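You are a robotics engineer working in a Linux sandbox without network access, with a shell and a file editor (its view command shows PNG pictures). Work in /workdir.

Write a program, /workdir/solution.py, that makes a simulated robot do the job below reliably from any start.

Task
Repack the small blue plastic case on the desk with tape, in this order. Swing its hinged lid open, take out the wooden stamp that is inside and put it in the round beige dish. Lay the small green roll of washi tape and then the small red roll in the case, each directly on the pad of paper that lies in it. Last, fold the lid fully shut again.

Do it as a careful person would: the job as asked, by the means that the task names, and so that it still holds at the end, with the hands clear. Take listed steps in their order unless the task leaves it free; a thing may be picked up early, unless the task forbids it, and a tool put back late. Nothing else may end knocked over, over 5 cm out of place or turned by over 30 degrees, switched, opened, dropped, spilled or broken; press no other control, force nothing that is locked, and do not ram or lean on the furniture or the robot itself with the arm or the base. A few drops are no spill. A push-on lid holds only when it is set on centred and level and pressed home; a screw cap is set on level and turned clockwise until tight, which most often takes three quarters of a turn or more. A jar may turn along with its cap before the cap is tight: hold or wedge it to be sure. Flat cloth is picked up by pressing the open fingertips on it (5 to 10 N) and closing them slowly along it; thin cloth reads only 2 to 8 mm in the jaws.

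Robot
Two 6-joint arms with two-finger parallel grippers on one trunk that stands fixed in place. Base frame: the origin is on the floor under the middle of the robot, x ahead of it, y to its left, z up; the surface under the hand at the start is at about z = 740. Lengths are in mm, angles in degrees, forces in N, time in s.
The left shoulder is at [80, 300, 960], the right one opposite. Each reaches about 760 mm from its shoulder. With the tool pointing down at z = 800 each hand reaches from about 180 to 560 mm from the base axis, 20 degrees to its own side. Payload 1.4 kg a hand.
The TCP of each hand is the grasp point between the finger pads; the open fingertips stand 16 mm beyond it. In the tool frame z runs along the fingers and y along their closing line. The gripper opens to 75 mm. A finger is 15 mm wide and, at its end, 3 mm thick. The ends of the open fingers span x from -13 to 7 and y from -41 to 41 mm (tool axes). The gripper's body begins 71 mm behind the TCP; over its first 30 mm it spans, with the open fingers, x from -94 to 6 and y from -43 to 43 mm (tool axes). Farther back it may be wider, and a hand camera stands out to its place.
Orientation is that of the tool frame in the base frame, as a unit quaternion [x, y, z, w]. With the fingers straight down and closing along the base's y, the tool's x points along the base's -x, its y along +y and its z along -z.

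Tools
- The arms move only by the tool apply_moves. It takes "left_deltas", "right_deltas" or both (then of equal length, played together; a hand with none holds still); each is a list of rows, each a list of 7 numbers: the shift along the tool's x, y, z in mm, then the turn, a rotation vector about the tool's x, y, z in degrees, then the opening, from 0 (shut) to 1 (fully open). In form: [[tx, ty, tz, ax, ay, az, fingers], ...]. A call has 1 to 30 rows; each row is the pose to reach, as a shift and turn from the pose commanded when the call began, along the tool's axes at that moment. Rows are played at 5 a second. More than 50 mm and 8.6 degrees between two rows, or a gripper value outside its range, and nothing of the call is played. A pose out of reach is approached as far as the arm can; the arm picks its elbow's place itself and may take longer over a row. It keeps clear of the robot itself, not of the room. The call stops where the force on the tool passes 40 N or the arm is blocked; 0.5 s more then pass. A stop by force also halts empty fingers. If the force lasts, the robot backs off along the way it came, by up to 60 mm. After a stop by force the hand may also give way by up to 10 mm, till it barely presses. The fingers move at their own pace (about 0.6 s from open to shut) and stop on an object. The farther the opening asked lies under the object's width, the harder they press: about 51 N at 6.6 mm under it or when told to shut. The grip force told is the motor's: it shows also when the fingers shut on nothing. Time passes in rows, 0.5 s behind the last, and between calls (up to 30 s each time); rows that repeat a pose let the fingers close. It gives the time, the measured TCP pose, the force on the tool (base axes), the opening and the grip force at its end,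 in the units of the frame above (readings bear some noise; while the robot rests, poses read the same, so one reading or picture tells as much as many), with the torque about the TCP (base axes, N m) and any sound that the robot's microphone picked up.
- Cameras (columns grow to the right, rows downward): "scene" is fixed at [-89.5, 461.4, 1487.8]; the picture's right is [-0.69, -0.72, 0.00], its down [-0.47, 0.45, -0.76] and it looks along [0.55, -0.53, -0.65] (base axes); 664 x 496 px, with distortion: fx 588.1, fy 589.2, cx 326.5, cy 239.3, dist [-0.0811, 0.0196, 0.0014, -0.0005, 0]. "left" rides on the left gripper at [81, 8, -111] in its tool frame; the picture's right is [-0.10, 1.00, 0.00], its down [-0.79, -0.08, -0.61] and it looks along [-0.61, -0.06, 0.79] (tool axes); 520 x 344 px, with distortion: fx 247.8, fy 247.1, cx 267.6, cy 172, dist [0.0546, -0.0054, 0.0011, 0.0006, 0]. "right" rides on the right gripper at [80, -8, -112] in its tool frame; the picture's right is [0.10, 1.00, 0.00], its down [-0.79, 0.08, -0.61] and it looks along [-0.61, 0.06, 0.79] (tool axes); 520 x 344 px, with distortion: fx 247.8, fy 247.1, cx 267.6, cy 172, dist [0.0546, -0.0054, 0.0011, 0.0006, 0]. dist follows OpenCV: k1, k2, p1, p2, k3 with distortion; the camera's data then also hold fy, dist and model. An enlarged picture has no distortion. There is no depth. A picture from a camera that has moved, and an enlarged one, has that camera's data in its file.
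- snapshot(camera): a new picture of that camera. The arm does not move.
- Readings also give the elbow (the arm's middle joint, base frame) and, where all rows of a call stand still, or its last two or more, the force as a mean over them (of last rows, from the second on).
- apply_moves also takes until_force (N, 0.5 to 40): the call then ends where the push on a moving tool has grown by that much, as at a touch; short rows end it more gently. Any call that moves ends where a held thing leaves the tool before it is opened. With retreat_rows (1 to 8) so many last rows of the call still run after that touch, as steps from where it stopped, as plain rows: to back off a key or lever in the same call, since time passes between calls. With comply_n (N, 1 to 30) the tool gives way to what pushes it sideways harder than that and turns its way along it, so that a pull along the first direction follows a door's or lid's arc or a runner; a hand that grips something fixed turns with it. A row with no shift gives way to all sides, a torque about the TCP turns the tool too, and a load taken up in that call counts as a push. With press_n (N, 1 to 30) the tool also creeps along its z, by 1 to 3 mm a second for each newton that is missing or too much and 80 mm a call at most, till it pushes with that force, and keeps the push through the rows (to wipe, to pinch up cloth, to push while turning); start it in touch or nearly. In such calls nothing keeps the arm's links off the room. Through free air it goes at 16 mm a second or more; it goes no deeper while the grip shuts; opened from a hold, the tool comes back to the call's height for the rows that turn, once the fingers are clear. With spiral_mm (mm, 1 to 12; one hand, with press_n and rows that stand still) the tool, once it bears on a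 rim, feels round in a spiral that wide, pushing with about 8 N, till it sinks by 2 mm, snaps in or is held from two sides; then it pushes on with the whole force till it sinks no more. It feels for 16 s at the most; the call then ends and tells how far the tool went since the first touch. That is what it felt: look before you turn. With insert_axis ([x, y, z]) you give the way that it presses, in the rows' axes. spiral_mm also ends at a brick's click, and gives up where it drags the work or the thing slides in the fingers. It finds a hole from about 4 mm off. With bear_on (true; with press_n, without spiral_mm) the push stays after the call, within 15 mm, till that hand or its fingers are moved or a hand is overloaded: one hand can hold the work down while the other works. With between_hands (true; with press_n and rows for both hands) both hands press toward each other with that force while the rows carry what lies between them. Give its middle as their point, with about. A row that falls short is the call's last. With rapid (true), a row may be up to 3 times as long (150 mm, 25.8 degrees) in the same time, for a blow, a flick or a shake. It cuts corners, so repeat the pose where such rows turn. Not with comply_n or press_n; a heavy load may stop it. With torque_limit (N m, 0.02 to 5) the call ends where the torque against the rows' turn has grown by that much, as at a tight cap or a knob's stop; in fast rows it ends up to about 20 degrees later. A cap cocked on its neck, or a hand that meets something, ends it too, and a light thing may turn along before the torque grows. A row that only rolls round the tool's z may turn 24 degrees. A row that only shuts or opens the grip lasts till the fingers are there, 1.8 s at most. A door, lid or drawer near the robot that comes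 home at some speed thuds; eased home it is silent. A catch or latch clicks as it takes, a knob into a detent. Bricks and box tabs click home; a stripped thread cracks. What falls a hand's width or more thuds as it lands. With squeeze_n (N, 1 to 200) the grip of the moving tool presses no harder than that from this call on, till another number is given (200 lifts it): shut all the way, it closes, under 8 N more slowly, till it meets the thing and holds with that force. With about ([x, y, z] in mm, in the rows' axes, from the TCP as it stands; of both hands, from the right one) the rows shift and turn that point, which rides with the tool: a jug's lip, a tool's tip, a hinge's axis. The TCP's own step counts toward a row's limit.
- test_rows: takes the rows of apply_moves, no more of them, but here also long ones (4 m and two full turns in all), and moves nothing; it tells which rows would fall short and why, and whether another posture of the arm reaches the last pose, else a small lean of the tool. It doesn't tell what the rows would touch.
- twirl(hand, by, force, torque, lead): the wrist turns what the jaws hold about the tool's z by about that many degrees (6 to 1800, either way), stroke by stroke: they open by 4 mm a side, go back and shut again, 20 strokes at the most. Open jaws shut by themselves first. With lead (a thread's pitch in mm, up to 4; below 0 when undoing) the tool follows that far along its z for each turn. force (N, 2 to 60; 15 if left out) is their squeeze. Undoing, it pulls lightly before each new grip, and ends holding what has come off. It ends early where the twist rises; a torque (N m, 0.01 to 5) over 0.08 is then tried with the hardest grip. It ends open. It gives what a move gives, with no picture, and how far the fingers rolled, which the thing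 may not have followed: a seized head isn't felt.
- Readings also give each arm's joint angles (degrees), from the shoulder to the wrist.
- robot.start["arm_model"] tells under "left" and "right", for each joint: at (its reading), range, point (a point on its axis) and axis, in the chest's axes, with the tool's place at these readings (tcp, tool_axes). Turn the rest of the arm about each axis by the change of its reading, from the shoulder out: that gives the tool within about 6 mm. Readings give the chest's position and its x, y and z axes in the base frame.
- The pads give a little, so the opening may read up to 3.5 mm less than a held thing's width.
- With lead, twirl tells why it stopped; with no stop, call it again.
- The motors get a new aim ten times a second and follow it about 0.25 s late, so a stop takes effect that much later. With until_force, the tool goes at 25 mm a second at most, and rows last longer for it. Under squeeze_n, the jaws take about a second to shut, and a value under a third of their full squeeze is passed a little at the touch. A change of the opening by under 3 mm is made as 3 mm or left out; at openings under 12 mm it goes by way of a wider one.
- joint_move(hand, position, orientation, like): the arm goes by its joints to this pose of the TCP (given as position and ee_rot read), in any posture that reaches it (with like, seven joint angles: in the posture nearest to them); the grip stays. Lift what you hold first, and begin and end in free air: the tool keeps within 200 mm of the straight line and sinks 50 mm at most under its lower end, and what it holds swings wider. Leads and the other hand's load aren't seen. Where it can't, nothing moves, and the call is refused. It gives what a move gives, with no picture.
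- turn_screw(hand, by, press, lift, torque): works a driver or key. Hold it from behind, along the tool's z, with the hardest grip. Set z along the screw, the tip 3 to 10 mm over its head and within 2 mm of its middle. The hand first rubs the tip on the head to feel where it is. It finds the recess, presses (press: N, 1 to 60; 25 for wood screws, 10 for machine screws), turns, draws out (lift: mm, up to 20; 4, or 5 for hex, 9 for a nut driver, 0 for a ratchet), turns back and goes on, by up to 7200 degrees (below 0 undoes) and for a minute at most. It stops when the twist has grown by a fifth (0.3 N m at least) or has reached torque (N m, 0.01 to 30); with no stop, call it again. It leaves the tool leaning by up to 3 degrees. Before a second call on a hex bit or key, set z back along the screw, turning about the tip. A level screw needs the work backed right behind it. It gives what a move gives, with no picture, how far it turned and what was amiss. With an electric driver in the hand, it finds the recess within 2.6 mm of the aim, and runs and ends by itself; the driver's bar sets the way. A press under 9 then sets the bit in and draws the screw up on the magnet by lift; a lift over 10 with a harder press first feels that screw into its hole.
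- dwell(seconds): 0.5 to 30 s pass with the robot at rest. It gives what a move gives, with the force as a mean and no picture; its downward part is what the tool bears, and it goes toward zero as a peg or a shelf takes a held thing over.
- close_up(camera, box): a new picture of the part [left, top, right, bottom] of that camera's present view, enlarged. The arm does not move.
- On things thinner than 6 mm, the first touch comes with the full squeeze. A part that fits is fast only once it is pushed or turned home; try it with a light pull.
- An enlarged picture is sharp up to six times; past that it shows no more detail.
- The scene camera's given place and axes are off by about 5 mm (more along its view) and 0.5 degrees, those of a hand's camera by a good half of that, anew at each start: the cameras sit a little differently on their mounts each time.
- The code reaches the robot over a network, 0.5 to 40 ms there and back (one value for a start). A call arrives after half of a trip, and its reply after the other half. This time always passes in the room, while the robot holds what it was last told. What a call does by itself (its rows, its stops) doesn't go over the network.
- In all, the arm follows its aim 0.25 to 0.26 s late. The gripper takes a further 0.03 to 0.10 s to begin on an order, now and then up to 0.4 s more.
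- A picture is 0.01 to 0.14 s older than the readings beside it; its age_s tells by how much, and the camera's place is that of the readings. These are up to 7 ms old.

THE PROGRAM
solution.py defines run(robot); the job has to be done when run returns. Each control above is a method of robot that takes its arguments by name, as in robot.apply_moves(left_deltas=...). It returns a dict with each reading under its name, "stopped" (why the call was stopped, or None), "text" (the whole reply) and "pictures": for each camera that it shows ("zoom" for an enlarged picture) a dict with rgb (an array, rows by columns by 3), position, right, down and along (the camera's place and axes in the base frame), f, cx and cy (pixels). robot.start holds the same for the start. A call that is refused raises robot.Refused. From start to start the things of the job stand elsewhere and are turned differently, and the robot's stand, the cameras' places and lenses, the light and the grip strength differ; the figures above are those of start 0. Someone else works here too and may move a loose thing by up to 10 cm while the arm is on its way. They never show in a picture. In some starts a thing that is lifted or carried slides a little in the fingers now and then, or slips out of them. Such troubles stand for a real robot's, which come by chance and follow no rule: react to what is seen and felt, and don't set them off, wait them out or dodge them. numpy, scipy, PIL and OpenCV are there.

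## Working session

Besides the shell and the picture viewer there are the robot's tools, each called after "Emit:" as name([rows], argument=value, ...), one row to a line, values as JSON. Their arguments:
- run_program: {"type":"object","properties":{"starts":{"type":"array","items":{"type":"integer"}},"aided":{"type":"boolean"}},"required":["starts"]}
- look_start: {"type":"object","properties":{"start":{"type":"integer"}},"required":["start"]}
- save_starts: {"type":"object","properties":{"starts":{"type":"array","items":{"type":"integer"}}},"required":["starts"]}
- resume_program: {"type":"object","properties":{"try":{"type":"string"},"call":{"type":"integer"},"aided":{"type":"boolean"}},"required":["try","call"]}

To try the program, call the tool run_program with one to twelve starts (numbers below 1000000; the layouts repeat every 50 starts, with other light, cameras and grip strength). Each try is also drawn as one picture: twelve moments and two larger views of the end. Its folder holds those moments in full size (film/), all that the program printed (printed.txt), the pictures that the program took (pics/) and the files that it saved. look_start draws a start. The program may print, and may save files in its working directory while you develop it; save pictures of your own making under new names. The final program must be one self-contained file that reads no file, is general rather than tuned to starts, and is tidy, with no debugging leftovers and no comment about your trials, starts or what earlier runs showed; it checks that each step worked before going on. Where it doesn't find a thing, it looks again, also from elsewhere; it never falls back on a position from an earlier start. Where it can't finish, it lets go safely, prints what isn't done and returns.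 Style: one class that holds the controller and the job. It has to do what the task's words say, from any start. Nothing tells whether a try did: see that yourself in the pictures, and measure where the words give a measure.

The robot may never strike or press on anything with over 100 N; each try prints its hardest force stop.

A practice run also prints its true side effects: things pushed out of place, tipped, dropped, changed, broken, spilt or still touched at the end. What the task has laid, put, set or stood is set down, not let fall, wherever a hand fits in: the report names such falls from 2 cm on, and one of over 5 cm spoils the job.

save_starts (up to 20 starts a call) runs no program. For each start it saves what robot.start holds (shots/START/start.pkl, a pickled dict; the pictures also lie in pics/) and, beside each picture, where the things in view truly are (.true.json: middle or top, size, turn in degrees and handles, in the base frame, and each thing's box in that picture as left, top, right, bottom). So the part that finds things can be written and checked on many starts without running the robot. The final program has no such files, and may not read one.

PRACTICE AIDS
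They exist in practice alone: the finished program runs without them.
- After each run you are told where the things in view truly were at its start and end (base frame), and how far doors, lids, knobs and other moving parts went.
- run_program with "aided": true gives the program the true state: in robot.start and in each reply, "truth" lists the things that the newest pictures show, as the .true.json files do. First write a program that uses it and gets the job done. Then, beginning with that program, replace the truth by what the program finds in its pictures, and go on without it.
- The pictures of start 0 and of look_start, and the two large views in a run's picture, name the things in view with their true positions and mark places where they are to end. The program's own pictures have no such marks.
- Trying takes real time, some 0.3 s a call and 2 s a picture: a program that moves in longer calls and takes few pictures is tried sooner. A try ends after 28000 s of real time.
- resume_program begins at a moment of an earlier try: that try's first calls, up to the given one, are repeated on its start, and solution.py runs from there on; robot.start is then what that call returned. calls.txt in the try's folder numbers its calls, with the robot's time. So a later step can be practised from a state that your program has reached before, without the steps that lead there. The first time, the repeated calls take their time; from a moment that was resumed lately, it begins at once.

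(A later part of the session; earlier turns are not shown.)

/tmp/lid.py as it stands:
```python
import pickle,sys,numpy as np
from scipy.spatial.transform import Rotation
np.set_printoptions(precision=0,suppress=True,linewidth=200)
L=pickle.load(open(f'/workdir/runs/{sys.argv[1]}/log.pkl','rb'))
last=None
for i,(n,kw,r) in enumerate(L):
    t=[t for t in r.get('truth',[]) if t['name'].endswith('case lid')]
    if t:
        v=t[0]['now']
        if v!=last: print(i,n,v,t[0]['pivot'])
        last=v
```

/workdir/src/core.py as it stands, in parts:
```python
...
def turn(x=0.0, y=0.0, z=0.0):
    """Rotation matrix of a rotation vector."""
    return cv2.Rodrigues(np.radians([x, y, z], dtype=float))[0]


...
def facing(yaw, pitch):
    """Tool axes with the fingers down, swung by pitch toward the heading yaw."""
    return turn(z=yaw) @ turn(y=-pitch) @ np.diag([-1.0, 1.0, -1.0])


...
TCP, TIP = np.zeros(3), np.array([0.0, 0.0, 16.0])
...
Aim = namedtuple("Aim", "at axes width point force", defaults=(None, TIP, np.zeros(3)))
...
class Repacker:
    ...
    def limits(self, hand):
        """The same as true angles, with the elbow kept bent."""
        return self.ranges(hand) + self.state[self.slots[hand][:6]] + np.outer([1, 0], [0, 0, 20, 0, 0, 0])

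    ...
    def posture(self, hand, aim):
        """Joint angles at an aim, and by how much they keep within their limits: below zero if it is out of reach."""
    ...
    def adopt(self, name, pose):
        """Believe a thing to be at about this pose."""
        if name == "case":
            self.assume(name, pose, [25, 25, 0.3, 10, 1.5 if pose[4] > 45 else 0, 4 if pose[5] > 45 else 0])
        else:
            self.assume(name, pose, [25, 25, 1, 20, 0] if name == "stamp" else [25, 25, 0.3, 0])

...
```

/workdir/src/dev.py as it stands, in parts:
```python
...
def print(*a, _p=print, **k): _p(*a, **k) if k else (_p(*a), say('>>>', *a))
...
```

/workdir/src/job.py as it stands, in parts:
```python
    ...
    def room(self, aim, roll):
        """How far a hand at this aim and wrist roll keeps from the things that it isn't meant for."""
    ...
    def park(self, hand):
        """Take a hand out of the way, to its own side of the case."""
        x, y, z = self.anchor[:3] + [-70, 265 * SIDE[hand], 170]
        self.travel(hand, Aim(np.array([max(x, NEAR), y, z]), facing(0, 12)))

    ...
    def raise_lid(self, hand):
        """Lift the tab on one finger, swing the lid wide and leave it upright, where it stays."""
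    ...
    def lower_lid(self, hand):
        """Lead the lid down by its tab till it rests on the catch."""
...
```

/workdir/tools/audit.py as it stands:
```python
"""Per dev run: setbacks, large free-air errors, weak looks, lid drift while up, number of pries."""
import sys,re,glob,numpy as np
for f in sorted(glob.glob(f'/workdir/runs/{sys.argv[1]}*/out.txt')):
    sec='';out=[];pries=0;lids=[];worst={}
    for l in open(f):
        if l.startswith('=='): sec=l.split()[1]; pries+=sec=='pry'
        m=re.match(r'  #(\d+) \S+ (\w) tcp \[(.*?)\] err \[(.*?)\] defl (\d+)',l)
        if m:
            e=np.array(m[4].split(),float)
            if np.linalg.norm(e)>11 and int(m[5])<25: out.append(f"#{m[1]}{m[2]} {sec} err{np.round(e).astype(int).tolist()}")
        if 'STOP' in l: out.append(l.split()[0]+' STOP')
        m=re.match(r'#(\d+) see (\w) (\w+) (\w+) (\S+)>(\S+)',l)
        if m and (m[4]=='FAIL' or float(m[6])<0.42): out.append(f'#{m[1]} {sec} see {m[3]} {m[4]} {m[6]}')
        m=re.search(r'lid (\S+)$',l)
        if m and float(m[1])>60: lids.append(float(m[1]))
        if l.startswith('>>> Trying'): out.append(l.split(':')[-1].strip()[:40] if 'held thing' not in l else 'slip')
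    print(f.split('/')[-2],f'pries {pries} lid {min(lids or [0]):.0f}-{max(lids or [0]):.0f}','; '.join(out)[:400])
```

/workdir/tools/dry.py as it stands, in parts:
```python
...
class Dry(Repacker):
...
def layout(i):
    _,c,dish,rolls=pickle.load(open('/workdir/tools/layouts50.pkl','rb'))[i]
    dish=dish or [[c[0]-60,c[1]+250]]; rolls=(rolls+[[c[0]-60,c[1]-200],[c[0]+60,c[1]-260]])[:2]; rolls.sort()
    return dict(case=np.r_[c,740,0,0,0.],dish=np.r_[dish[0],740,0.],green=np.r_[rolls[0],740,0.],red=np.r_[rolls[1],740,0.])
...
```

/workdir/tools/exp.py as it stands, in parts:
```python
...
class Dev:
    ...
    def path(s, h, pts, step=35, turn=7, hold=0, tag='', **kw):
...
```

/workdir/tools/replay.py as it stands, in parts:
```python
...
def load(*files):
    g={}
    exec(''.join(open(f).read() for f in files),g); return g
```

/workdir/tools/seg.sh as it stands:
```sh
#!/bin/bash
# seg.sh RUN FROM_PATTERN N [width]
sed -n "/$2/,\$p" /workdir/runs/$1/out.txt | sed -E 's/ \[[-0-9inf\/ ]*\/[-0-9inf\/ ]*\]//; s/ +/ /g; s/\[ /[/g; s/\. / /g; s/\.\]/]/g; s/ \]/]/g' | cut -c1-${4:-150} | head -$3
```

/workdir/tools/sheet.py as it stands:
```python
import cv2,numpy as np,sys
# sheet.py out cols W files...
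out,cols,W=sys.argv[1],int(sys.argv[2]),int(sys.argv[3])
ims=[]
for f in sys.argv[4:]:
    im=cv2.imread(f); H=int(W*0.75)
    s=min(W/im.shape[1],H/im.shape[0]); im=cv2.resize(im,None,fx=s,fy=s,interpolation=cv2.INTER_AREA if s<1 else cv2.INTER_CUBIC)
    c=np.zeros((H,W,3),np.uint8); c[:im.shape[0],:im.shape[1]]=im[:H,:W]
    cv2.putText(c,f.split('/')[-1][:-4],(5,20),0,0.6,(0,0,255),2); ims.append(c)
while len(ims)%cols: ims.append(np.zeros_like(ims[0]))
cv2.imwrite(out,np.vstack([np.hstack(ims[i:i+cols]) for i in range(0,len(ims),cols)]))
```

Emit:
run_program(starts=[200,201,202,203,204,205,206,207,208,209], aided=true)

```text
start 200: the program ran to its end; ended at 323 s after 166 calls; force stops 0; side effects: none; picture: runs/070_start200/film.png
truly, at the start (base frame, mm): autumn leaves project case lid middle [409.0, 20.0, 798.0], turned to -0.0 degrees (shut 0.0, open 170.0); rubber stamp middle [410.0, 20.0, 771.0], turned -180.0 degrees; sorting dish middle [378.0, 229.0, 758.0], turned -152.0 degrees; washi tape middle [357.0, -144.0, 747.0], turned 161.0 degrees; paper pad middle [410.0, 20.0, 750.0], turned -90.0 degrees; washi tape middle [522.0, -246.0, 747.0], turned 97.0 degrees; sequin packet middle [486.0, 435.0, 875.0], turned 179.0 degrees; sequin packet middle [482.0, 437.0, 846.0], turned 180.0 degrees; class card middle [350.0, -380.0, 741.0], turned -180.0 degrees; sequin packet middle [486.0, 436.0, 817.0], turned 178.0 degrees; basket middle [485.0, 440.0, 802.0], turned -90.0 degrees; sequin packet middle [481.0, 443.0, 788.0], turned -179.0 degrees; sequin packet middle [482.0, 439.0, 759.0], turned -178.0 degrees; stapler arm middle [585.0, 289.0, 781.0], turned to -0.0 degrees (shut 0.0, open 9.0); stapler middle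 [585.0, 290.0, 756.0], turned -100.0 degrees; coloured pencil middle [598.0, 164.0, 910.0], turned -176.0 degrees
truly, at the end (base frame, mm): autumn leaves project case lid middle [400.0, 22.0, 798.0], turned to -0.0 degrees (shut 0.0, open 170.0); rubber stamp middle [377.0, 232.0, 760.0], turned 171.0 degrees; sorting dish middle [379.0, 229.0, 758.0], turned -151.0 degrees; washi tape middle [385.0, 43.0, 763.0], turned 138.0 degrees; paper pad middle [411.0, 23.0, 750.0], turned -92.0 degrees; washi tape middle [424.0, -3.0, 763.0], turned 86.0 degrees; sequin packet middle [486.0, 435.0, 875.0], turned 179.0 degrees; sequin packet middle [482.0, 437.0, 846.0], turned 180.0 degrees; sequin packet middle [486.0, 436.0, 817.0], turned 178.0 degrees; class card middle [350.0, -380.0, 741.0], turned -180.0 degrees; basket middle [485.0, 440.0, 802.0], turned -90.0 degrees; sequin packet middle [481.0, 443.0, 788.0], turned -179.0 degrees; sequin packet middle [482.0, 439.0, 759.0], turned -178.0 degrees; coloured pencil middle [598.0, 164.0, 910.0], turned -176.0 degrees; stapler arm middle [585.0, 289.0, 781.0], turned to -0.0 degrees (shut 0.0, open 9.0); gel pen middle [605.0, -159.0, 979.0], turned -31.0 degrees
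truly, parts that move: autumn leaves project case lid turns from 0 (shut) to 170 (open) degrees: -0 at the start, -0 to 105.5 on the way, -0 at the end; stapler arm turns from 0 (shut) to 9 (open) degrees: -0 at the start, -0 to -0 on the way, -0 at the end
The case is repacked and shut.

start 201: the program ran to its end; ended at 331 s after 169 calls; force stops 0; side effects: none; picture: runs/070_start201/film.png
truly, at the start (base frame, mm): autumn leaves project case lid middle [459.0, 20.0, 798.0], turned to -0.0 degrees (shut 0.0, open 170.0); rubber stamp middle [460.0, 20.0, 771.0], turned -180.0 degrees; sorting dish middle [430.0, 244.0, 758.0], turned -64.0 degrees; washi tape middle [390.0, -263.0, 747.0], turned -9.0 degrees; paper pad middle [460.0, 20.0, 750.0], turned -90.0 degrees; washi tape middle [535.0, -223.0, 747.0], turned 105.0 degrees; class card middle [400.0, -380.0, 741.0], turned -180.0 degrees; sequin packet middle [536.0, 435.0, 875.0], turned 179.0 degrees; sequin packet middle [532.0, 437.0, 846.0], turned 180.0 degrees; sequin packet middle [536.0, 436.0, 817.0], turned 178.0 degrees; basket middle [535.0, 440.0, 802.0], turned -90.0 degrees; sequin packet middle [531.0, 443.0, 788.0], turned -179.0 degrees; sequin packet middle [532.0, 439.0, 759.0], turned -178.0 degrees; stapler arm middle [635.0, 289.0, 781.0], turned to -0.0 degrees (shut 0.0, open 9.0); stapler middle [635.0, 290.0, 756.0], turned -100.0 degrees; coloured pencil middle [648.0, 164.0, 910.0], turned -176.0 degrees
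truly, at the end (base frame, mm): autumn leaves project case lid middle [451.0, 21.0, 798.0], turned to -0.0 degrees (shut 0.0, open 170.0); rubber stamp middle [428.0, 247.0, 760.0], turned -160.0 degrees; sorting dish middle [431.0, 244.0, 758.0], turned -64.0 degrees; washi tape middle [438.0, 44.0, 763.0], turned -4.0 degrees; paper pad middle [463.0, 21.0, 750.0], turned -91.0 degrees; washi tape middle [477.0, -4.0, 763.0], turned 84.0 degrees; sequin packet middle [536.0, 435.0, 875.0], turned 179.0 degrees; sequin packet middle [532.0, 437.0, 846.0], turned 180.0 degrees; class card middle [400.0, -380.0, 741.0], turned -180.0 degrees; sequin packet middle [536.0, 436.0, 817.0], turned 178.0 degrees; basket middle [535.0, 440.0, 802.0], turned -90.0 degrees; sequin packet middle [531.0, 443.0, 788.0], turned -179.0 degrees; sequin packet middle [532.0, 439.0, 759.0], turned -178.0 degrees; coloured pencil middle [648.0, 164.0, 910.0], turned -176.0 degrees; stapler arm middle [635.0, 289.0, 781.0], turned to -0.0 degrees (shut 0.0, open 9.0); gel pen middle [655.0, -159.0, 979.0], turned -31.0 degrees
truly, parts that move: autumn leaves project case lid turns from 0 (shut) to 170 (open) degrees: -0 at the start, -0 to 107.1 on the way, -0 at the end; stapler arm turns from 0 (shut) to 9 (open) degrees: -0 at the start, -0 to -0 on the way, -0 at the end
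The case is repacked and shut.

start 202: the program ran to its end; ended at 367 s after 196 calls; force stops 0; side effects: none; picture: runs/070_start202/film.png
truly, at the start (base frame, mm): autumn leaves project case lid middle [409.0, 20.0, 798.0], turned to -0.0 degrees (shut 0.0, open 170.0); rubber stamp middle [410.0, 20.0, 771.0], turned -180.0 degrees; sorting dish middle [441.0, 186.0, 758.0], turned -174.0 degrees; washi tape middle [310.0, -273.0, 747.0], turned -173.0 degrees; paper pad middle [410.0, 20.0, 750.0], turned -90.0 degrees; washi tape middle [461.0, -116.0, 747.0], turned -127.0 degrees; sequin packet middle [486.0, 435.0, 875.0], turned 179.0 degrees; sequin packet middle [482.0, 437.0, 846.0], turned 180.0 degrees; class card middle [350.0, -380.0, 741.0], turned -180.0 degrees; sequin packet middle [486.0, 436.0, 817.0], turned 178.0 degrees; basket middle [485.0, 440.0, 802.0], turned -90.0 degrees; sequin packet middle [481.0, 443.0, 788.0], turned -179.0 degrees; sequin packet middle [482.0, 439.0, 759.0], turned -178.0 degrees; stapler arm middle [585.0, 289.0, 781.0], turned to -0.0 degrees (shut 0.0, open 9.0); stapler middle [585.0, 290.0, 756.0], turned -100.0 degrees; coloured pencil middle [598.0, 164.0, 910.0], turned -176.0 degrees
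truly, at the end (base frame, mm): autumn leaves project case lid middle [400.0, 22.0, 798.0], turned to -0.0 degrees (shut 0.0, open 170.0); rubber stamp middle [446.0, 186.0, 760.0], turned 162.0 degrees; sorting dish middle [442.0, 186.0, 758.0], turned -174.0 degrees; washi tape middle [383.0, 46.0, 763.0], turned 135.0 degrees; paper pad middle [410.0, 25.0, 750.0], turned -89.0 degrees; washi tape middle [426.0, 0.0, 763.0], turned 150.0 degrees; sequin packet middle [486.0, 435.0, 875.0], turned 179.0 degrees; sequin packet middle [482.0, 437.0, 846.0], turned 180.0 degrees; class card middle [350.0, -380.0, 741.0], turned -180.0 degrees; basket middle [485.0, 440.0, 802.0], turned -90.0 degrees; gel pen middle [605.0, -159.0, 979.0], turned -31.0 degrees; gel pen middle [620.0, -268.0, 1006.0], turned 180.0 degrees; gel pen middle [617.0, -190.0, 1006.0], turned -177.0 degrees; gel pen middle [620.0, -300.0, 1006.0], turned 180.0 degrees; coloured pencil middle [598.0, 164.0, 910.0], turned -176.0 degrees; gel pen middle [616.0, -336.0, 1006.0], turned -177.0 degrees
truly, parts that move: autumn leaves project case lid turns from 0 (shut) to 170 (open) degrees: -0 at the start, -0 to 106.7 on the way, -0 at the end; stapler arm turns from 0 (shut) to 9 (open) degrees: -0 at the start, -0 to -0 on the way, -0 at the end
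Trying to put the stamp in the dish: stopped in row 5 (left hand): the held thing left the tool; the commanded pose is now the measured one
The case is repacked and shut.

start 203: the program ran to its end; ended at 321 s after 165 calls; force stops 0; side effects: none; picture: runs/070_start203/film.png
truly, at the start (base frame, mm): autumn leaves project case lid middle [459.0, 20.0, 798.0], turned to -0.0 degrees (shut 0.0, open 170.0); rubber stamp middle [460.0, 20.0, 771.0], turned -180.0 degrees; sorting dish middle [399.0, 187.0, 758.0], turned 163.0 degrees; washi tape middle [410.0, -233.0, 747.0], turned -90.0 degrees; paper pad middle [460.0, 20.0, 750.0], turned -90.0 degrees; washi tape middle [489.0, -167.0, 747.0], turned 136.0 degrees; class card middle [400.0, -380.0, 741.0], turned -180.0 degrees; sequin packet middle [536.0, 435.0, 875.0], turned 179.0 degrees; sequin packet middle [532.0, 437.0, 846.0], turned 180.0 degrees; sequin packet middle [536.0, 436.0, 817.0], turned 178.0 degrees; basket middle [535.0, 440.0, 802.0], turned -90.0 degrees; sequin packet middle [531.0, 443.0, 788.0], turned -179.0 degrees; sequin packet middle [532.0, 439.0, 759.0], turned -178.0 degrees; stapler arm middle [635.0, 289.0, 781.0], turned to -0.0 degrees (shut 0.0, open 9.0); stapler middle [635.0, 290.0, 756.0], turned -100.0 degrees; coloured pencil middle [648.0, 164.0, 910.0], turned -176.0 degrees
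truly, at the end (base frame, mm): autumn leaves project case lid middle [450.0, 21.0, 798.0], turned to -0.0 degrees (shut 0.0, open 170.0); rubber stamp middle [399.0, 189.0, 760.0], turned 161.0 degrees; sorting dish middle [401.0, 187.0, 758.0], turned 163.0 degrees; washi tape middle [437.0, 44.0, 763.0], turned -83.0 degrees; paper pad middle [461.0, 21.0, 750.0], turned -91.0 degrees; washi tape middle [473.0, -2.0, 763.0], turned 104.0 degrees; sequin packet middle [536.0, 435.0, 875.0], turned 179.0 degrees; sequin packet middle [532.0, 437.0, 846.0], turned 180.0 degrees; class card middle [400.0, -380.0, 741.0], turned -180.0 degrees; sequin packet middle [536.0, 436.0, 817.0], turned 178.0 degrees; basket middle [535.0, 440.0, 802.0], turned -90.0 degrees; sequin packet middle [531.0, 443.0, 788.0], turned -179.0 degrees; sequin packet middle [532.0, 439.0, 759.0], turned -178.0 degrees; gel pen middle [655.0, -159.0, 979.0], turned -31.0 degrees; stapler arm middle [635.0, 289.0, 781.0], turned to -0.0 degrees (shut 0.0, open 9.0); coloured pencil middle [648.0, 164.0, 910.0], turned -176.0 degrees
truly, parts that move: autumn leaves project case lid turns from 0 (shut) to 170 (open) degrees: -0 at the start, -0 to 106.3 on the way, -0 at the end; stapler arm turns from 0 (shut) to 9 (open) degrees: -0 at the start, -0 to -0 on the way, -0 at the end
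The case is repacked and shut.

start 204: the program ran to its end; ended at 326 s after 164 calls; force stops 0; side effects: none; picture: runs/070_start204/film.png
truly, at the start (base frame, mm): autumn leaves project case lid middle [509.0, -30.0, 798.0], turned to -0.0 degrees (shut 0.0, open 170.0); rubber stamp middle [510.0, -30.0, 771.0], turned -180.0 degrees; sorting dish middle [519.0, 133.0, 758.0], turned -82.0 degrees; washi tape middle [473.0, -273.0, 747.0], turned 95.0 degrees; paper pad middle [510.0, -30.0, 750.0], turned -90.0 degrees; washi tape middle [569.0, -393.0, 747.0], turned -101.0 degrees; class card middle [450.0, -430.0, 741.0], turned -180.0 degrees; sequin packet middle [586.0, 385.0, 875.0], turned 179.0 degrees; sequin packet middle [582.0, 387.0, 846.0], turned 180.0 degrees; sequin packet middle [586.0, 386.0, 817.0], turned 178.0 degrees; sequin packet middle [581.0, 393.0, 788.0], turned -179.0 degrees; basket middle [585.0, 390.0, 802.0], turned -90.0 degrees; sequin packet middle [582.0, 389.0, 759.0], turned -178.0 degrees; stapler arm middle [685.0, 239.0, 781.0], turned to -0.0 degrees (shut 0.0, open 9.0); project case middle [510.0, -30.0, 768.0], turned -90.0 degrees; stapler middle [685.0, 240.0, 756.0], turned -100.0 degrees
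truly, at the end (base frame, mm): autumn leaves project case lid middle [484.0, -31.0, 798.0], turned to -0.0 degrees (shut 0.0, open 170.0); rubber stamp middle [519.0, 137.0, 760.0], turned 162.0 degrees; sorting dish middle [520.0, 134.0, 758.0], turned -81.0 degrees; washi tape middle [470.0, -7.0, 763.0], turned 120.0 degrees; paper pad middle [496.0, -31.0, 750.0], turned -89.0 degrees; washi tape middle [509.0, -53.0, 763.0], turned -108.0 degrees; sequin packet middle [586.0, 385.0, 875.0], turned 179.0 degrees; class card middle [450.0, -430.0, 741.0], turned -180.0 degrees; basket middle [585.0, 390.0, 802.0], turned -90.0 degrees; gel pen middle [705.0, -209.0, 979.0], turned -31.0 degrees; gel pen middle [720.0, -318.0, 1006.0], turned 180.0 degrees; gel pen middle [717.0, -240.0, 1006.0], turned -177.0 degrees; coloured pencil middle [698.0, 114.0, 910.0], turned -176.0 degrees; gel pen middle [720.0, -350.0, 1006.0], turned 180.0 degrees; stapler arm middle [685.0, 239.0, 781.0], turned to -0.0 degrees (shut 0.0, open 9.0); coloured pencil middle [696.0, 98.0, 910.0], turned -117.0 degrees
truly, parts that move: autumn leaves project case lid turns from 0 (shut) to 170 (open) degrees: -0 at the start, -0 to 104.3 on the way, -0 at the end; stapler arm turns from 0 (shut) to 9 (open) degrees: -0 at the start, -0 to -0 on the way, -0 at the end
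The case is repacked and shut.

start 205: the program ran to its end; ended at 340 s after 178 calls; force stops 0; side effects: none; picture: runs/070_start205/film.png
truly, at the start (base frame, mm): autumn leaves project case lid middle [459.0, 70.0, 798.0], turned to -0.0 degrees (shut 0.0, open 170.0); rubber stamp middle [460.0, 70.0, 771.0], turned -180.0 degrees; sorting dish middle [371.0, 240.0, 758.0], turned -163.0 degrees; washi tape middle [425.0, -75.0, 747.0], turned -23.0 degrees; paper pad middle [460.0, 70.0, 750.0], turned -90.0 degrees; washi tape middle [360.0, -185.0, 747.0], turned 107.0 degrees; class card middle [400.0, -330.0, 741.0], turned -180.0 degrees; sequin packet middle [536.0, 485.0, 875.0], turned 179.0 degrees; sequin packet middle [532.0, 487.0, 846.0], turned 180.0 degrees; sequin packet middle [536.0, 486.0, 817.0], turned 178.0 degrees; basket middle [535.0, 490.0, 802.0], turned -90.0 degrees; sequin packet middle [531.0, 493.0, 788.0], turned -179.0 degrees; sequin packet middle [532.0, 489.0, 759.0], turned -178.0 degrees; stapler arm middle [635.0, 339.0, 781.0], turned to -0.0 degrees (shut 0.0, open 9.0); coloured pencil middle [648.0, 214.0, 910.0], turned -176.0 degrees; coloured pencil middle [646.0, 198.0, 910.0], turned -117.0 degrees
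truly, at the end (base frame, mm): autumn leaves project case lid middle [452.0, 73.0, 798.0], turned to -0.0 degrees (shut 0.0, open 170.0); rubber stamp middle [374.0, 242.0, 760.0], turned 171.0 degrees; sorting dish middle [374.0, 240.0, 758.0], turned -162.0 degrees; washi tape middle [439.0, 93.0, 763.0], turned -22.0 degrees; paper pad middle [463.0, 73.0, 750.0], turned -92.0 degrees; washi tape middle [475.0, 49.0, 763.0], turned 64.0 degrees; sequin packet middle [536.0, 485.0, 875.0], turned 179.0 degrees; class card middle [400.0, -330.0, 741.0], turned -180.0 degrees; basket middle [535.0, 490.0, 802.0], turned -90.0 degrees; gel pen middle [655.0, -109.0, 979.0], turned -31.0 degrees; gel pen middle [670.0, -218.0, 1006.0], turned 180.0 degrees; gel pen middle [667.0, -140.0, 1006.0], turned -177.0 degrees; gel pen middle [670.0, -250.0, 1006.0], turned 180.0 degrees; stapler arm middle [635.0, 339.0, 781.0], turned to -0.0 degrees (shut 0.0, open 9.0); coloured pencil middle [648.0, 214.0, 910.0], turned -176.0 degrees; gel pen middle [666.0, -286.0, 1006.0], turned -177.0 degrees
truly, parts that move: autumn leaves project case lid turns from 0 (shut) to 170 (open) degrees: -0 at the start, -0 to 106.5 on the way, -0 at the end; stapler arm turns from 0 (shut) to 9 (open) degrees: -0 at the start, -0 to -0 on the way, -0 at the end
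Trying to lay the red roll in the case: stopped in row 5 (right hand): the held thing left the tool; the commanded pose is now the measured one
The case is repacked and shut.

start 206: the program ran to its end; ended at 472 s after 303 calls; force stops 0; side effects: none; picture: runs/070_start206/film.png
truly, at the start (base frame, mm): autumn leaves project case lid middle [509.0, -30.0, 798.0], turned to -0.0 degrees (shut 0.0, open 170.0); rubber stamp middle [510.0, -30.0, 771.0], turned -180.0 degrees; sorting dish middle [467.0, 132.0, 758.0], turned -53.0 degrees; washi tape middle [554.0, -206.0, 747.0], turned -138.0 degrees; paper pad middle [510.0, -30.0, 750.0], turned -90.0 degrees; washi tape middle [410.0, -269.0, 747.0], turned 28.0 degrees; class card middle [450.0, -430.0, 741.0], turned -180.0 degrees; sequin packet middle [586.0, 385.0, 875.0], turned 179.0 degrees; sequin packet middle [582.0, 387.0, 846.0], turned 180.0 degrees; sequin packet middle [586.0, 386.0, 817.0], turned 178.0 degrees; sequin packet middle [581.0, 393.0, 788.0], turned -179.0 degrees; basket middle [585.0, 390.0, 802.0], turned -90.0 degrees; sequin packet middle [582.0, 389.0, 759.0], turned -178.0 degrees; stapler arm middle [685.0, 239.0, 781.0], turned to -0.0 degrees (shut 0.0, open 9.0); project case middle [510.0, -30.0, 768.0], turned -90.0 degrees; stapler middle [685.0, 240.0, 756.0], turned -100.0 degrees
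truly, at the end (base frame, mm): autumn leaves project case lid middle [610.0, -28.0, 842.0], turned to 141.6 degrees (shut 0.0, open 170.0); rubber stamp middle [468.0, 135.0, 760.0], turned 161.0 degrees; sorting dish middle [468.0, 132.0, 758.0], turned -53.0 degrees; washi tape middle [464.0, -9.0, 763.0], turned 169.0 degrees; paper pad middle [490.0, -31.0, 750.0], turned -89.0 degrees; washi tape middle [500.0, -53.0, 763.0], turned 18.0 degrees; sequin packet middle [586.0, 385.0, 875.0], turned 179.0 degrees; sequin packet middle [582.0, 387.0, 846.0], turned 180.0 degrees; class card middle [450.0, -430.0, 741.0], turned -180.0 degrees; sequin packet middle [586.0, 386.0, 817.0], turned 178.0 degrees; basket middle [585.0, 390.0, 802.0], turned -90.0 degrees; sequin packet middle [581.0, 393.0, 788.0], turned -179.0 degrees; sequin packet middle [582.0, 389.0, 759.0], turned -178.0 degrees; gel pen middle [705.0, -209.0, 979.0], turned -32.0 degrees; stapler arm middle [685.0, 239.0, 781.0], turned to -0.0 degrees (shut 0.0, open 9.0); coloured pencil middle [698.0, 114.0, 910.0], turned -176.0 degrees
truly, parts that move: autumn leaves project case lid turns from 0 (shut) to 170 (open) degrees: -0 at the start, -0 to 141.6 on the way, 141.6 at the end; stapler arm turns from 0 (shut) to 9 (open) degrees: -0 at the start, -0 to -0 on the way, -0 at the end
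Trying to lay the green roll in the case: the green roll is no longer where it was
Trying to shut the lid: the case is not to be seen
Trying to shut the lid: the case is not to be seen
Trying to shut the lid: the case is not to be seen
Trying to shut the lid: the case is not to be seen
Trying to shut the lid: the case is not to be seen
Trying to shut the lid: the case is not to be seen
Trying to shut the lid: the case is not to be seen
Trying to shut the lid: the case is not to be seen
Not done: shut the lid

start 207: the program ran to its end; ended at 359 s after 181 calls; force stops 0; side effects: none; picture: runs/070_start207/film.png
truly, at the start (base frame, mm): autumn leaves project case lid middle [459.0, -30.0, 798.0], turned to -0.0 degrees (shut 0.0, open 170.0); rubber stamp middle [460.0, -30.0, 771.0], turned -180.0 degrees; sorting dish middle [366.0, 309.0, 758.0], turned -75.0 degrees; washi tape middle [420.0, -322.0, 747.0], turned -137.0 degrees; paper pad middle [460.0, -30.0, 750.0], turned -90.0 degrees; washi tape middle [562.0, -321.0, 747.0], turned 113.0 degrees; sequin packet middle [536.0, 385.0, 875.0], turned 179.0 degrees; sequin packet middle [532.0, 387.0, 846.0], turned 180.0 degrees; sequin packet middle [536.0, 386.0, 817.0], turned 178.0 degrees; sequin packet middle [531.0, 393.0, 788.0], turned -179.0 degrees; basket middle [535.0, 390.0, 802.0], turned -90.0 degrees; class card middle [400.0, -430.0, 741.0], turned -180.0 degrees; sequin packet middle [532.0, 389.0, 759.0], turned -178.0 degrees; stapler arm middle [635.0, 239.0, 781.0], turned to -0.0 degrees (shut 0.0, open 9.0); stapler middle [635.0, 240.0, 756.0], turned -100.0 degrees; gel pen middle [655.0, -209.0, 979.0], turned -31.0 degrees
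truly, at the end (base frame, mm): autumn leaves project case lid middle [452.0, -29.0, 798.0], turned to -0.0 degrees (shut 0.0, open 170.0); rubber stamp middle [366.0, 311.0, 760.0], turned 179.0 degrees; sorting dish middle [369.0, 309.0, 758.0], turned -75.0 degrees; washi tape middle [436.0, -7.0, 763.0], turned -115.0 degrees; paper pad middle [464.0, -29.0, 750.0], turned -88.0 degrees; washi tape middle [481.0, -52.0, 763.0], turned 106.0 degrees; sequin packet middle [536.0, 385.0, 875.0], turned 179.0 degrees; sequin packet middle [532.0, 387.0, 846.0], turned 180.0 degrees; class card middle [400.0, -430.0, 741.0], turned 180.0 degrees; sequin packet middle [536.0, 386.0, 817.0], turned 178.0 degrees; basket middle [535.0, 390.0, 802.0], turned -90.0 degrees; sequin packet middle [531.0, 393.0, 788.0], turned -179.0 degrees; sequin packet middle [532.0, 389.0, 759.0], turned -178.0 degrees; coloured pencil middle [648.0, 114.0, 910.0], turned -176.0 degrees; stapler arm middle [635.0, 239.0, 781.0], turned to -0.0 degrees (shut 0.0, open 9.0); gel pen middle [655.0, -209.0, 979.0], turned -31.0 degrees
truly, parts that move: autumn leaves project case lid turns from 0 (shut) to 170 (open) degrees: -0 at the start, -0 to 104.4 on the way, -0 at the end; stapler arm turns from 0 (shut) to 9 (open) degrees: -0 at the start, -0 to -0 on the way, -0 at the end
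Trying to put the stamp in the dish: stopped in row 16 (left hand): the held thing left the tool; the commanded pose is now the measured one
The case is repacked and shut.

start 208: the program ran to its end; ended at 327 s after 163 calls; force stops 0; side effects: none; picture: runs/070_start208/film.png
truly, at the start (base frame, mm): autumn leaves project case lid middle [459.0, -30.0, 798.0], turned to -0.0 degrees (shut 0.0, open 170.0); rubber stamp middle [460.0, -30.0, 771.0], turned -180.0 degrees; sorting dish middle [429.0, 189.0, 758.0], turned -147.0 degrees; washi tape middle [423.0, -254.0, 747.0], turned 168.0 degrees; paper pad middle [460.0, -30.0, 750.0], turned -90.0 degrees; washi tape middle [523.0, -411.0, 747.0], turned -169.0 degrees; sequin packet middle [536.0, 385.0, 875.0], turned 179.0 degrees; sequin packet middle [532.0, 387.0, 846.0], turned 180.0 degrees; sequin packet middle [536.0, 386.0, 817.0], turned 178.0 degrees; sequin packet middle [531.0, 393.0, 788.0], turned -179.0 degrees; basket middle [535.0, 390.0, 802.0], turned -90.0 degrees; class card middle [400.0, -430.0, 741.0], turned -180.0 degrees; sequin packet middle [532.0, 389.0, 759.0], turned -178.0 degrees; stapler arm middle [635.0, 239.0, 781.0], turned to -0.0 degrees (shut 0.0, open 9.0); stapler middle [635.0, 240.0, 756.0], turned -100.0 degrees; gel pen middle [655.0, -209.0, 979.0], turned -31.0 degrees
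truly, at the end (base frame, mm): autumn leaves project case lid middle [455.0, -29.0, 798.0], turned to -0.0 degrees (shut 0.0, open 170.0); rubber stamp middle [430.0, 192.0, 760.0], turned 162.0 degrees; sorting dish middle [430.0, 189.0, 758.0], turned -147.0 degrees; washi tape middle [439.0, -7.0, 763.0], turned 179.0 degrees; paper pad middle [466.0, -29.0, 750.0], turned -87.0 degrees; washi tape middle [482.0, -51.0, 763.0], turned -159.0 degrees; sequin packet middle [536.0, 385.0, 875.0], turned 179.0 degrees; class card middle [400.0, -430.0, 741.0], turned -180.0 degrees; basket middle [535.0, 390.0, 802.0], turned -90.0 degrees; gel pen middle [655.0, -209.0, 979.0], turned -31.0 degrees; gel pen middle [670.0, -318.0, 1006.0], turned 180.0 degrees; gel pen middle [667.0, -240.0, 1006.0], turned -177.0 degrees; coloured pencil middle [648.0, 114.0, 910.0], turned -176.0 degrees; stapler arm middle [635.0, 239.0, 781.0], turned to -0.0 degrees (shut 0.0, open 9.0); gel pen middle [670.0, -350.0, 1006.0], turned 180.0 degrees; coloured pencil middle [646.0, 98.0, 910.0], turned -117.0 degrees
truly, parts that move: autumn leaves project case lid turns from 0 (shut) to 170 (open) degrees: -0 at the start, -0 to 105.4 on the way, -0 at the end; stapler arm turns from 0 (shut) to 9 (open) degrees: -0 at the start, -0 to -0 on the way, -0 at the end
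The case is repacked and shut.

start 209: the program ran to its end; ended at 325 s after 166 calls; force stops 0; side effects: none; picture: runs/070_start209/film.png
truly, at the start (base frame, mm): autumn leaves project case lid middle [459.0, 70.0, 798.0], turned to -0.0 degrees (shut 0.0, open 170.0); rubber stamp middle [460.0, 70.0, 771.0], turned -180.0 degrees; sorting dish middle [397.0, 280.0, 758.0], turned -35.0 degrees; washi tape middle [510.0, -100.0, 747.0], turned 38.0 degrees; paper pad middle [460.0, 70.0, 750.0], turned -90.0 degrees; washi tape middle [416.0, -107.0, 747.0], turned -38.0 degrees; class card middle [400.0, -330.0, 741.0], turned -180.0 degrees; sequin packet middle [536.0, 485.0, 875.0], turned 179.0 degrees; sequin packet middle [532.0, 487.0, 846.0], turned 180.0 degrees; sequin packet middle [536.0, 486.0, 817.0], turned 178.0 degrees; basket middle [535.0, 490.0, 802.0], turned -90.0 degrees; sequin packet middle [531.0, 493.0, 788.0], turned -179.0 degrees; stapler arm middle [635.0, 339.0, 781.0], turned to -0.0 degrees (shut 0.0, open 9.0); project case middle [460.0, 70.0, 768.0], turned -90.0 degrees; sequin packet middle [532.0, 489.0, 759.0], turned -178.0 degrees; coloured pencil middle [648.0, 214.0, 910.0], turned -176.0 degrees
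truly, at the end (base frame, mm): autumn leaves project case lid middle [454.0, 71.0, 798.0], turned to -0.0 degrees (shut 0.0, open 170.0); rubber stamp middle [397.0, 284.0, 760.0], turned -177.0 degrees; sorting dish middle [399.0, 280.0, 758.0], turned -35.0 degrees; washi tape middle [437.0, 91.0, 763.0], turned 40.0 degrees; paper pad middle [465.0, 71.0, 750.0], turned -86.0 degrees; washi tape middle [480.0, 51.0, 763.0], turned -75.0 degrees; sequin packet middle [536.0, 485.0, 875.0], turned 179.0 degrees; class card middle [400.0, -330.0, 741.0], turned -180.0 degrees; sequin packet middle [532.0, 487.0, 846.0], turned 180.0 degrees; sequin packet middle [536.0, 486.0, 817.0], turned 178.0 degrees; basket middle [535.0, 490.0, 802.0], turned -90.0 degrees; gel pen middle [655.0, -109.0, 979.0], turned -31.0 degrees; gel pen middle [670.0, -218.0, 1006.0], turned 180.0 degrees; gel pen middle [667.0, -140.0, 1006.0], turned -177.0 degrees; gel pen middle [670.0, -250.0, 1006.0], turned 180.0 degrees; stapler arm middle [635.0, 339.0, 781.0], turned to -0.0 degrees (shut 0.0, open 9.0)
truly, parts that move: autumn leaves project case lid turns from 0 (shut) to 170 (open) degrees: -0 at the start, -0 to 105.2 on the way, -0 at the end; stapler arm turns from 0 (shut) to 9 (open) degrees: -0 at the start, -0 to -0 on the way, -0 at the end
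The case is repacked and shut.
```

```bash
cd /workdir && sed -i "s/m=re.search(r'lid (\\\\S+)\$',l)/m=re.search(r'lid ([-0-9.]+)\$',l)/" tools/audit.py && python tools/audit.py 070 | cut -c1-260; python /tmp/lid.py 070_start206 | tail -6; tools/seg.sh 070_start206 "== stow right green" 26 125 | sed -E 's/ F \[.*\] w/ w/'
```

```text
070_start200 pries 1 lid 90-91 #30l stand_case err[-9, 2, 9]; #136 sight see case ok 0.19
070_start201 pries 1 lid 91-92 #136 sight see case ok 0.14
070_start202 pries 1 lid 91-91 #92 STOP; slip; #123 sight see green FAIL 0.00; #164 sight see case ok 0.17
070_start203 pries 1 lid 90-91 #134 sight see case ok 0.17
070_start204 pries 1 lid 88-89 #133 sight see case ok 0.19
070_start205 pries 1 lid 91-91 #130 STOP; slip; #148 sight see case ok 0.17
070_start206 pries 1 lid 90-142 the green roll is no longer where it was; #116 sight see case ok 0.39; #138 sight see case ok 0.07; #160 lower_lid see case FAIL 0.02; #165 lower_lid see case FAIL 0.07; #170 lower_lid see case FAIL 0.48; the case is not to be s
070_start207 pries 1 lid 89-91 #85 STOP; slip; #92 sight see stamp FAIL -0.36; #94 sight see stamp FAIL 0.00; #149 sight see case ok 0.12
070_start208 pries 1 lid 90-91 #131 sight see case ok 0.16
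070_start209 pries 1 lid 89-92 #133 sight see case ok 0.16
68 apply_moves 106.0 [552.0, -30.0, 797.0]
69 apply_moves 89.8 [552.0, -31.0, 797.0]
84 apply_moves 90.2 [552.0, -31.0, 797.0]
85 apply_moves 91.6 [552.0, -31.0, 797.0]
110 apply_moves 92.0 [552.0, -30.0, 797.0]
112 apply_moves 141.6 [552.0, -30.0, 797.0]
== stow right green
== pick right green
== sight right green
 #100 196.1 r tcp [538.7 -231.4 833.7] err [-1.7 0.4 -1.3] defl 6 w 75.0 0.0
#101 see r green ok 0.78>0.88 [550.8 -219.8 740 0] d [-3.2 -13.8 -0] yaw -138.0 tilt 0
 #102 198.9 r tcp [535.5 -236.6 791.8] err [-1.2 -0.1 0.3] defl 7 w 70.0 0.1
#103 see r green ok 0.82>0.82 [590.2 -150.3 740 0] d [0.2 -11.3 -0] yaw -136.0 tilt 0
>>> Trying to lay the green roll in the case: the green roll is no longer where it was
== back_off
 #104 200.3 l tcp [433.1 225.9 925.7] err [0.1 -0.2 0.1] defl 2 w 74.5 0.1
 #105 202.3 r tcp [533.6 -236.7 836.7] err [-1.9 -0.1 -3.3] defl 11 w 70.0 0.1
== stow right green
== pick right green
== sight right green
 #106 206.4 r tcp [464.5 -184.5 836] err [-0.1 -0.6 1] defl 7 w 75.0 0.1
#107 see r green ok 0.80>0.80 [589.8 -150.8 740 0] d [-0.2 -11.8 -0] yaw -136.0 tilt 0
 #108 212.2 r tcp [578 -170.3 791.9] err [0.3 1.4 2.9] defl 10 w 70.0 0.1
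#109 see r green ok 0.89>0.87 [588.9 -151.2 740 0] d [-1.1 -12.2 -0] yaw -136.0 tilt 0
 #110 213.7 r tcp [581.5 -163.6 784.3] err [-0.4 -0.1 0.6] defl 4 w 70.0 0.1
#111 see r green ok 0.85>0.83 [587.2 -150.7 740 0] d [-2.8 -11.7 -0] yaw -136.0 tilt 0
 #112 215.4 r tcp [583.7 -154.4 770.5] err [-1 0.6 0.5] defl 4 w 70.0 0.0
 #113 216.8 r tcp [585.4 -154.4 759.9] err [0.7 0.6 1.9] defl 5 w 70.0 0.1
 #114 219.7 r tcp [586.5 -154.6 759.9] err [1.8 0.4 1.9] defl 6 w 44.8 15.7
 #115 225.1 r tcp [444.7 -16.8 839.5] err [-2.4 1.1 -1.1] defl 4 w 43.8 16.3
#116 see r case ok 0.55>0.39 [476.7 -39.8 740.1 0.2 0 90.4] dpiv [-3.3 -9.6 0.1] dtab [-118.3 -12.6 57.1] lid 141.6
== put right
```

```bash
cd /workdir && cat > /tmp/p206.py <<'E'
import sys; sys.path.insert(0,'/workdir/tools')
from dry import *
L=pickle.load(open('/workdir/runs/070_start206/log.pkl','rb'))
for n in (108,110,112,113):
    r=L[n][2]; A=Rotation.from_quat(r['right_ee_rot']).as_matrix(); z=A[:,2]
    print(n,r['right_position'],f'h{np.degrees(np.arctan2(z[1],z[0])):.0f} p{np.degrees(np.arccos(-z[2])):.0f}',r['right_joint angles'])
T=layout(6); d=Dry(6,T); d.anchor=T['case']+[-3,-10,0,0,0,0]; d.adopt('case',[477,-40,740,0,0,90.4]); d.adopt('green',[588,-151,740,0])
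for p in (30,36,42,46,50):
    row=[]
    for h in range(0,101,10):
        out=[]
        for w in (70,60):
            aim=Aim(np.array([588,-151,758.])-turn(z=h)@[5,0,0],facing(h,p),w,TCP); a,lee=d.posture('right',aim)
            out.append(f'{d.room(aim,a[5]):.0f}')
        row.append(f"h{h}:{'/'.join(out)}{'' if lee>0 else '*'}")
    print(p,' '.join(row))
E
python /tmp/p206.py; cd runs/070_start206; python ../../tools/sheet.py /workdir/view/s.jpg 2 600 v109_right_green.jpg v111_right_green.jpg
```

```text
108 [579.5, -159.6, 795.5] h61 p52 [5.9, 49.1, 0.0, 88.5, 6.2, 49.5, -40.5]
110 [583.8, -151.4, 790.1] h61 p52 [6.8, 50.7, 0.0, 87.2, 5.2, 50.0, -39.2]
112 [585.9, -141.3, 776.3] h61 p52 [7.9, 53.2, 0.0, 86.3, 3.0, 50.4, -38.3]
113 [587.3, -141.3, 765.6] h61 p53 [7.9, 54.7, 0.0, 86.3, 1.1, 50.4, -38.3]
30 h0:-36/-31 h10:-42/-37 h20:-46/-41 h30:-41/-43 h40:-34/-31 h50:-28/-30 h60:-23/-23 h70:-18/-18 h80:-25/-25 h90:-31/-31 h100:-41/-41*
36 h0:-36/-31 h10:-40/-35 h20:-42/-38 h30:-32/-35 h40:-27/-25 h50:-21/-22 h60:-16/-16 h70:-12/-12 h80:-22/-22 h90:-30/-30 h100:-44/-44*
42 h0:-36/-31 h10:-38/-34 h20:-36/-34 h30:-25/-27 h40:-20/-19 h50:-14/-14 h60:-6/-9 h70:-7/-7 h80:-19/-19 h90:-30/-30 h100:-46/-46*
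46 h0:-36/-31 h10:-37/-32 h20:-30/-31 h30:-22/-23 h40:-16/-16 h50:-9/-9 h60:-3/-4 h70:-3/-3 h80:-18/-18 h90:-30/-30 h100:-46/-46*
50 h0:-36/-31 h10:-34/-31 h20:-26/-26 h30:-18/-18 h40:-11/-13 h50:-5/-6 h60:1/0 h70:0/0 h80:-16/-16 h90:-29/-29 h100:-49/-49*
```

View /workdir/view/s.jpg

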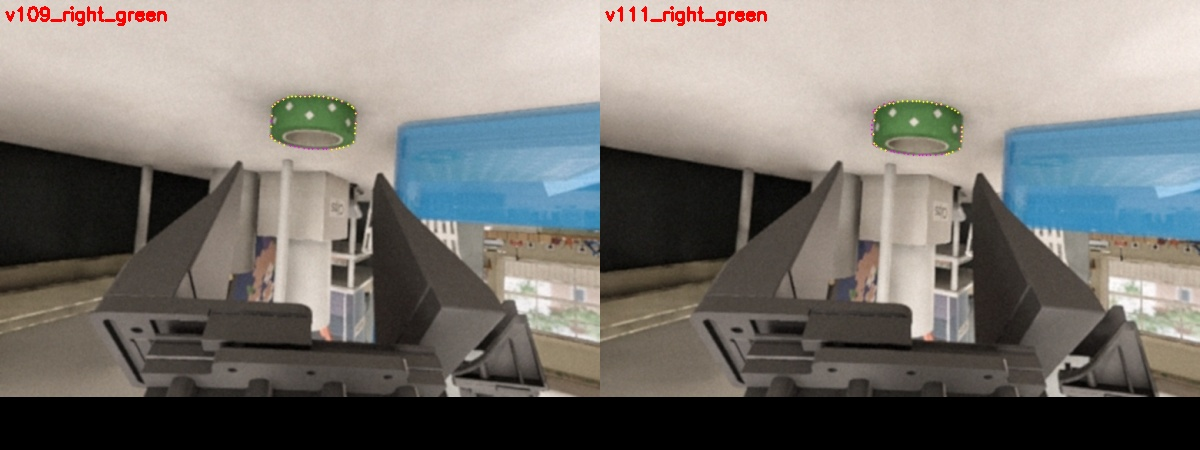

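```bash
cd /workdir && cat > /tmp/leftlid.py <<'E'
import sys; sys.path.insert(0,'/workdir/tools')
from dry import *
for c in ((405,-30),(455,-30),(485,-30),(495,-40),(485,20),(485,70)):
  for yaw in (-4,4):
    T=layout(6); d=Dry(6,T); d.anchor=np.r_[c[0]+(30 if c[0]>470 else 5),c[1],740,0,0,0.]; d.adopt('case',[*c,740,yaw,0,2.6]); d.park('left'); d.notes={}
    lee=[]; r0=d.reach
    def r(h,t,a,an):
        x=r0(h,t,a,an); lo,hi=d.limits(h); lee.append(min((x-lo).min(),(hi-x).min())); return x
    d.reach=r
    d.raise_lid('left'); d.lower_lid('left')
    print(c,yaw,'leeway',round(min(lee)),{k[0][:5]+' '+k[1]:round(v) for k,v in d.notes.items() if k[1] in('miss','lean') and v<-0.5 or k[1] in('shelf','pen cups','desk') and v<15})
E
python /tmp/leftlid.py
```

```text
(405, -30) -4 leeway 23 {'raise shelf': 14, 'raise pen cups': 12}
(405, -30) 4 leeway 23 {}
(455, -30) -4 leeway 17 {'raise shelf': 14, 'raise pen cups': 12}
(455, -30) 4 leeway 16 {}
(485, -30) -4 leeway 8 {}
(485, -30) 4 leeway 6 {}
(495, -40) -4 leeway 0 {'raise lean': -2, 'lower lean': -2}
(495, -40) 4 leeway 0 {'raise lean': -2, 'lower lean': -2}
(485, 20) -4 leeway 18 {}
(485, 20) 4 leeway 18 {}
(485, 70) -4 leeway 22 {}
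(485, 70) 4 leeway 22 {}
```

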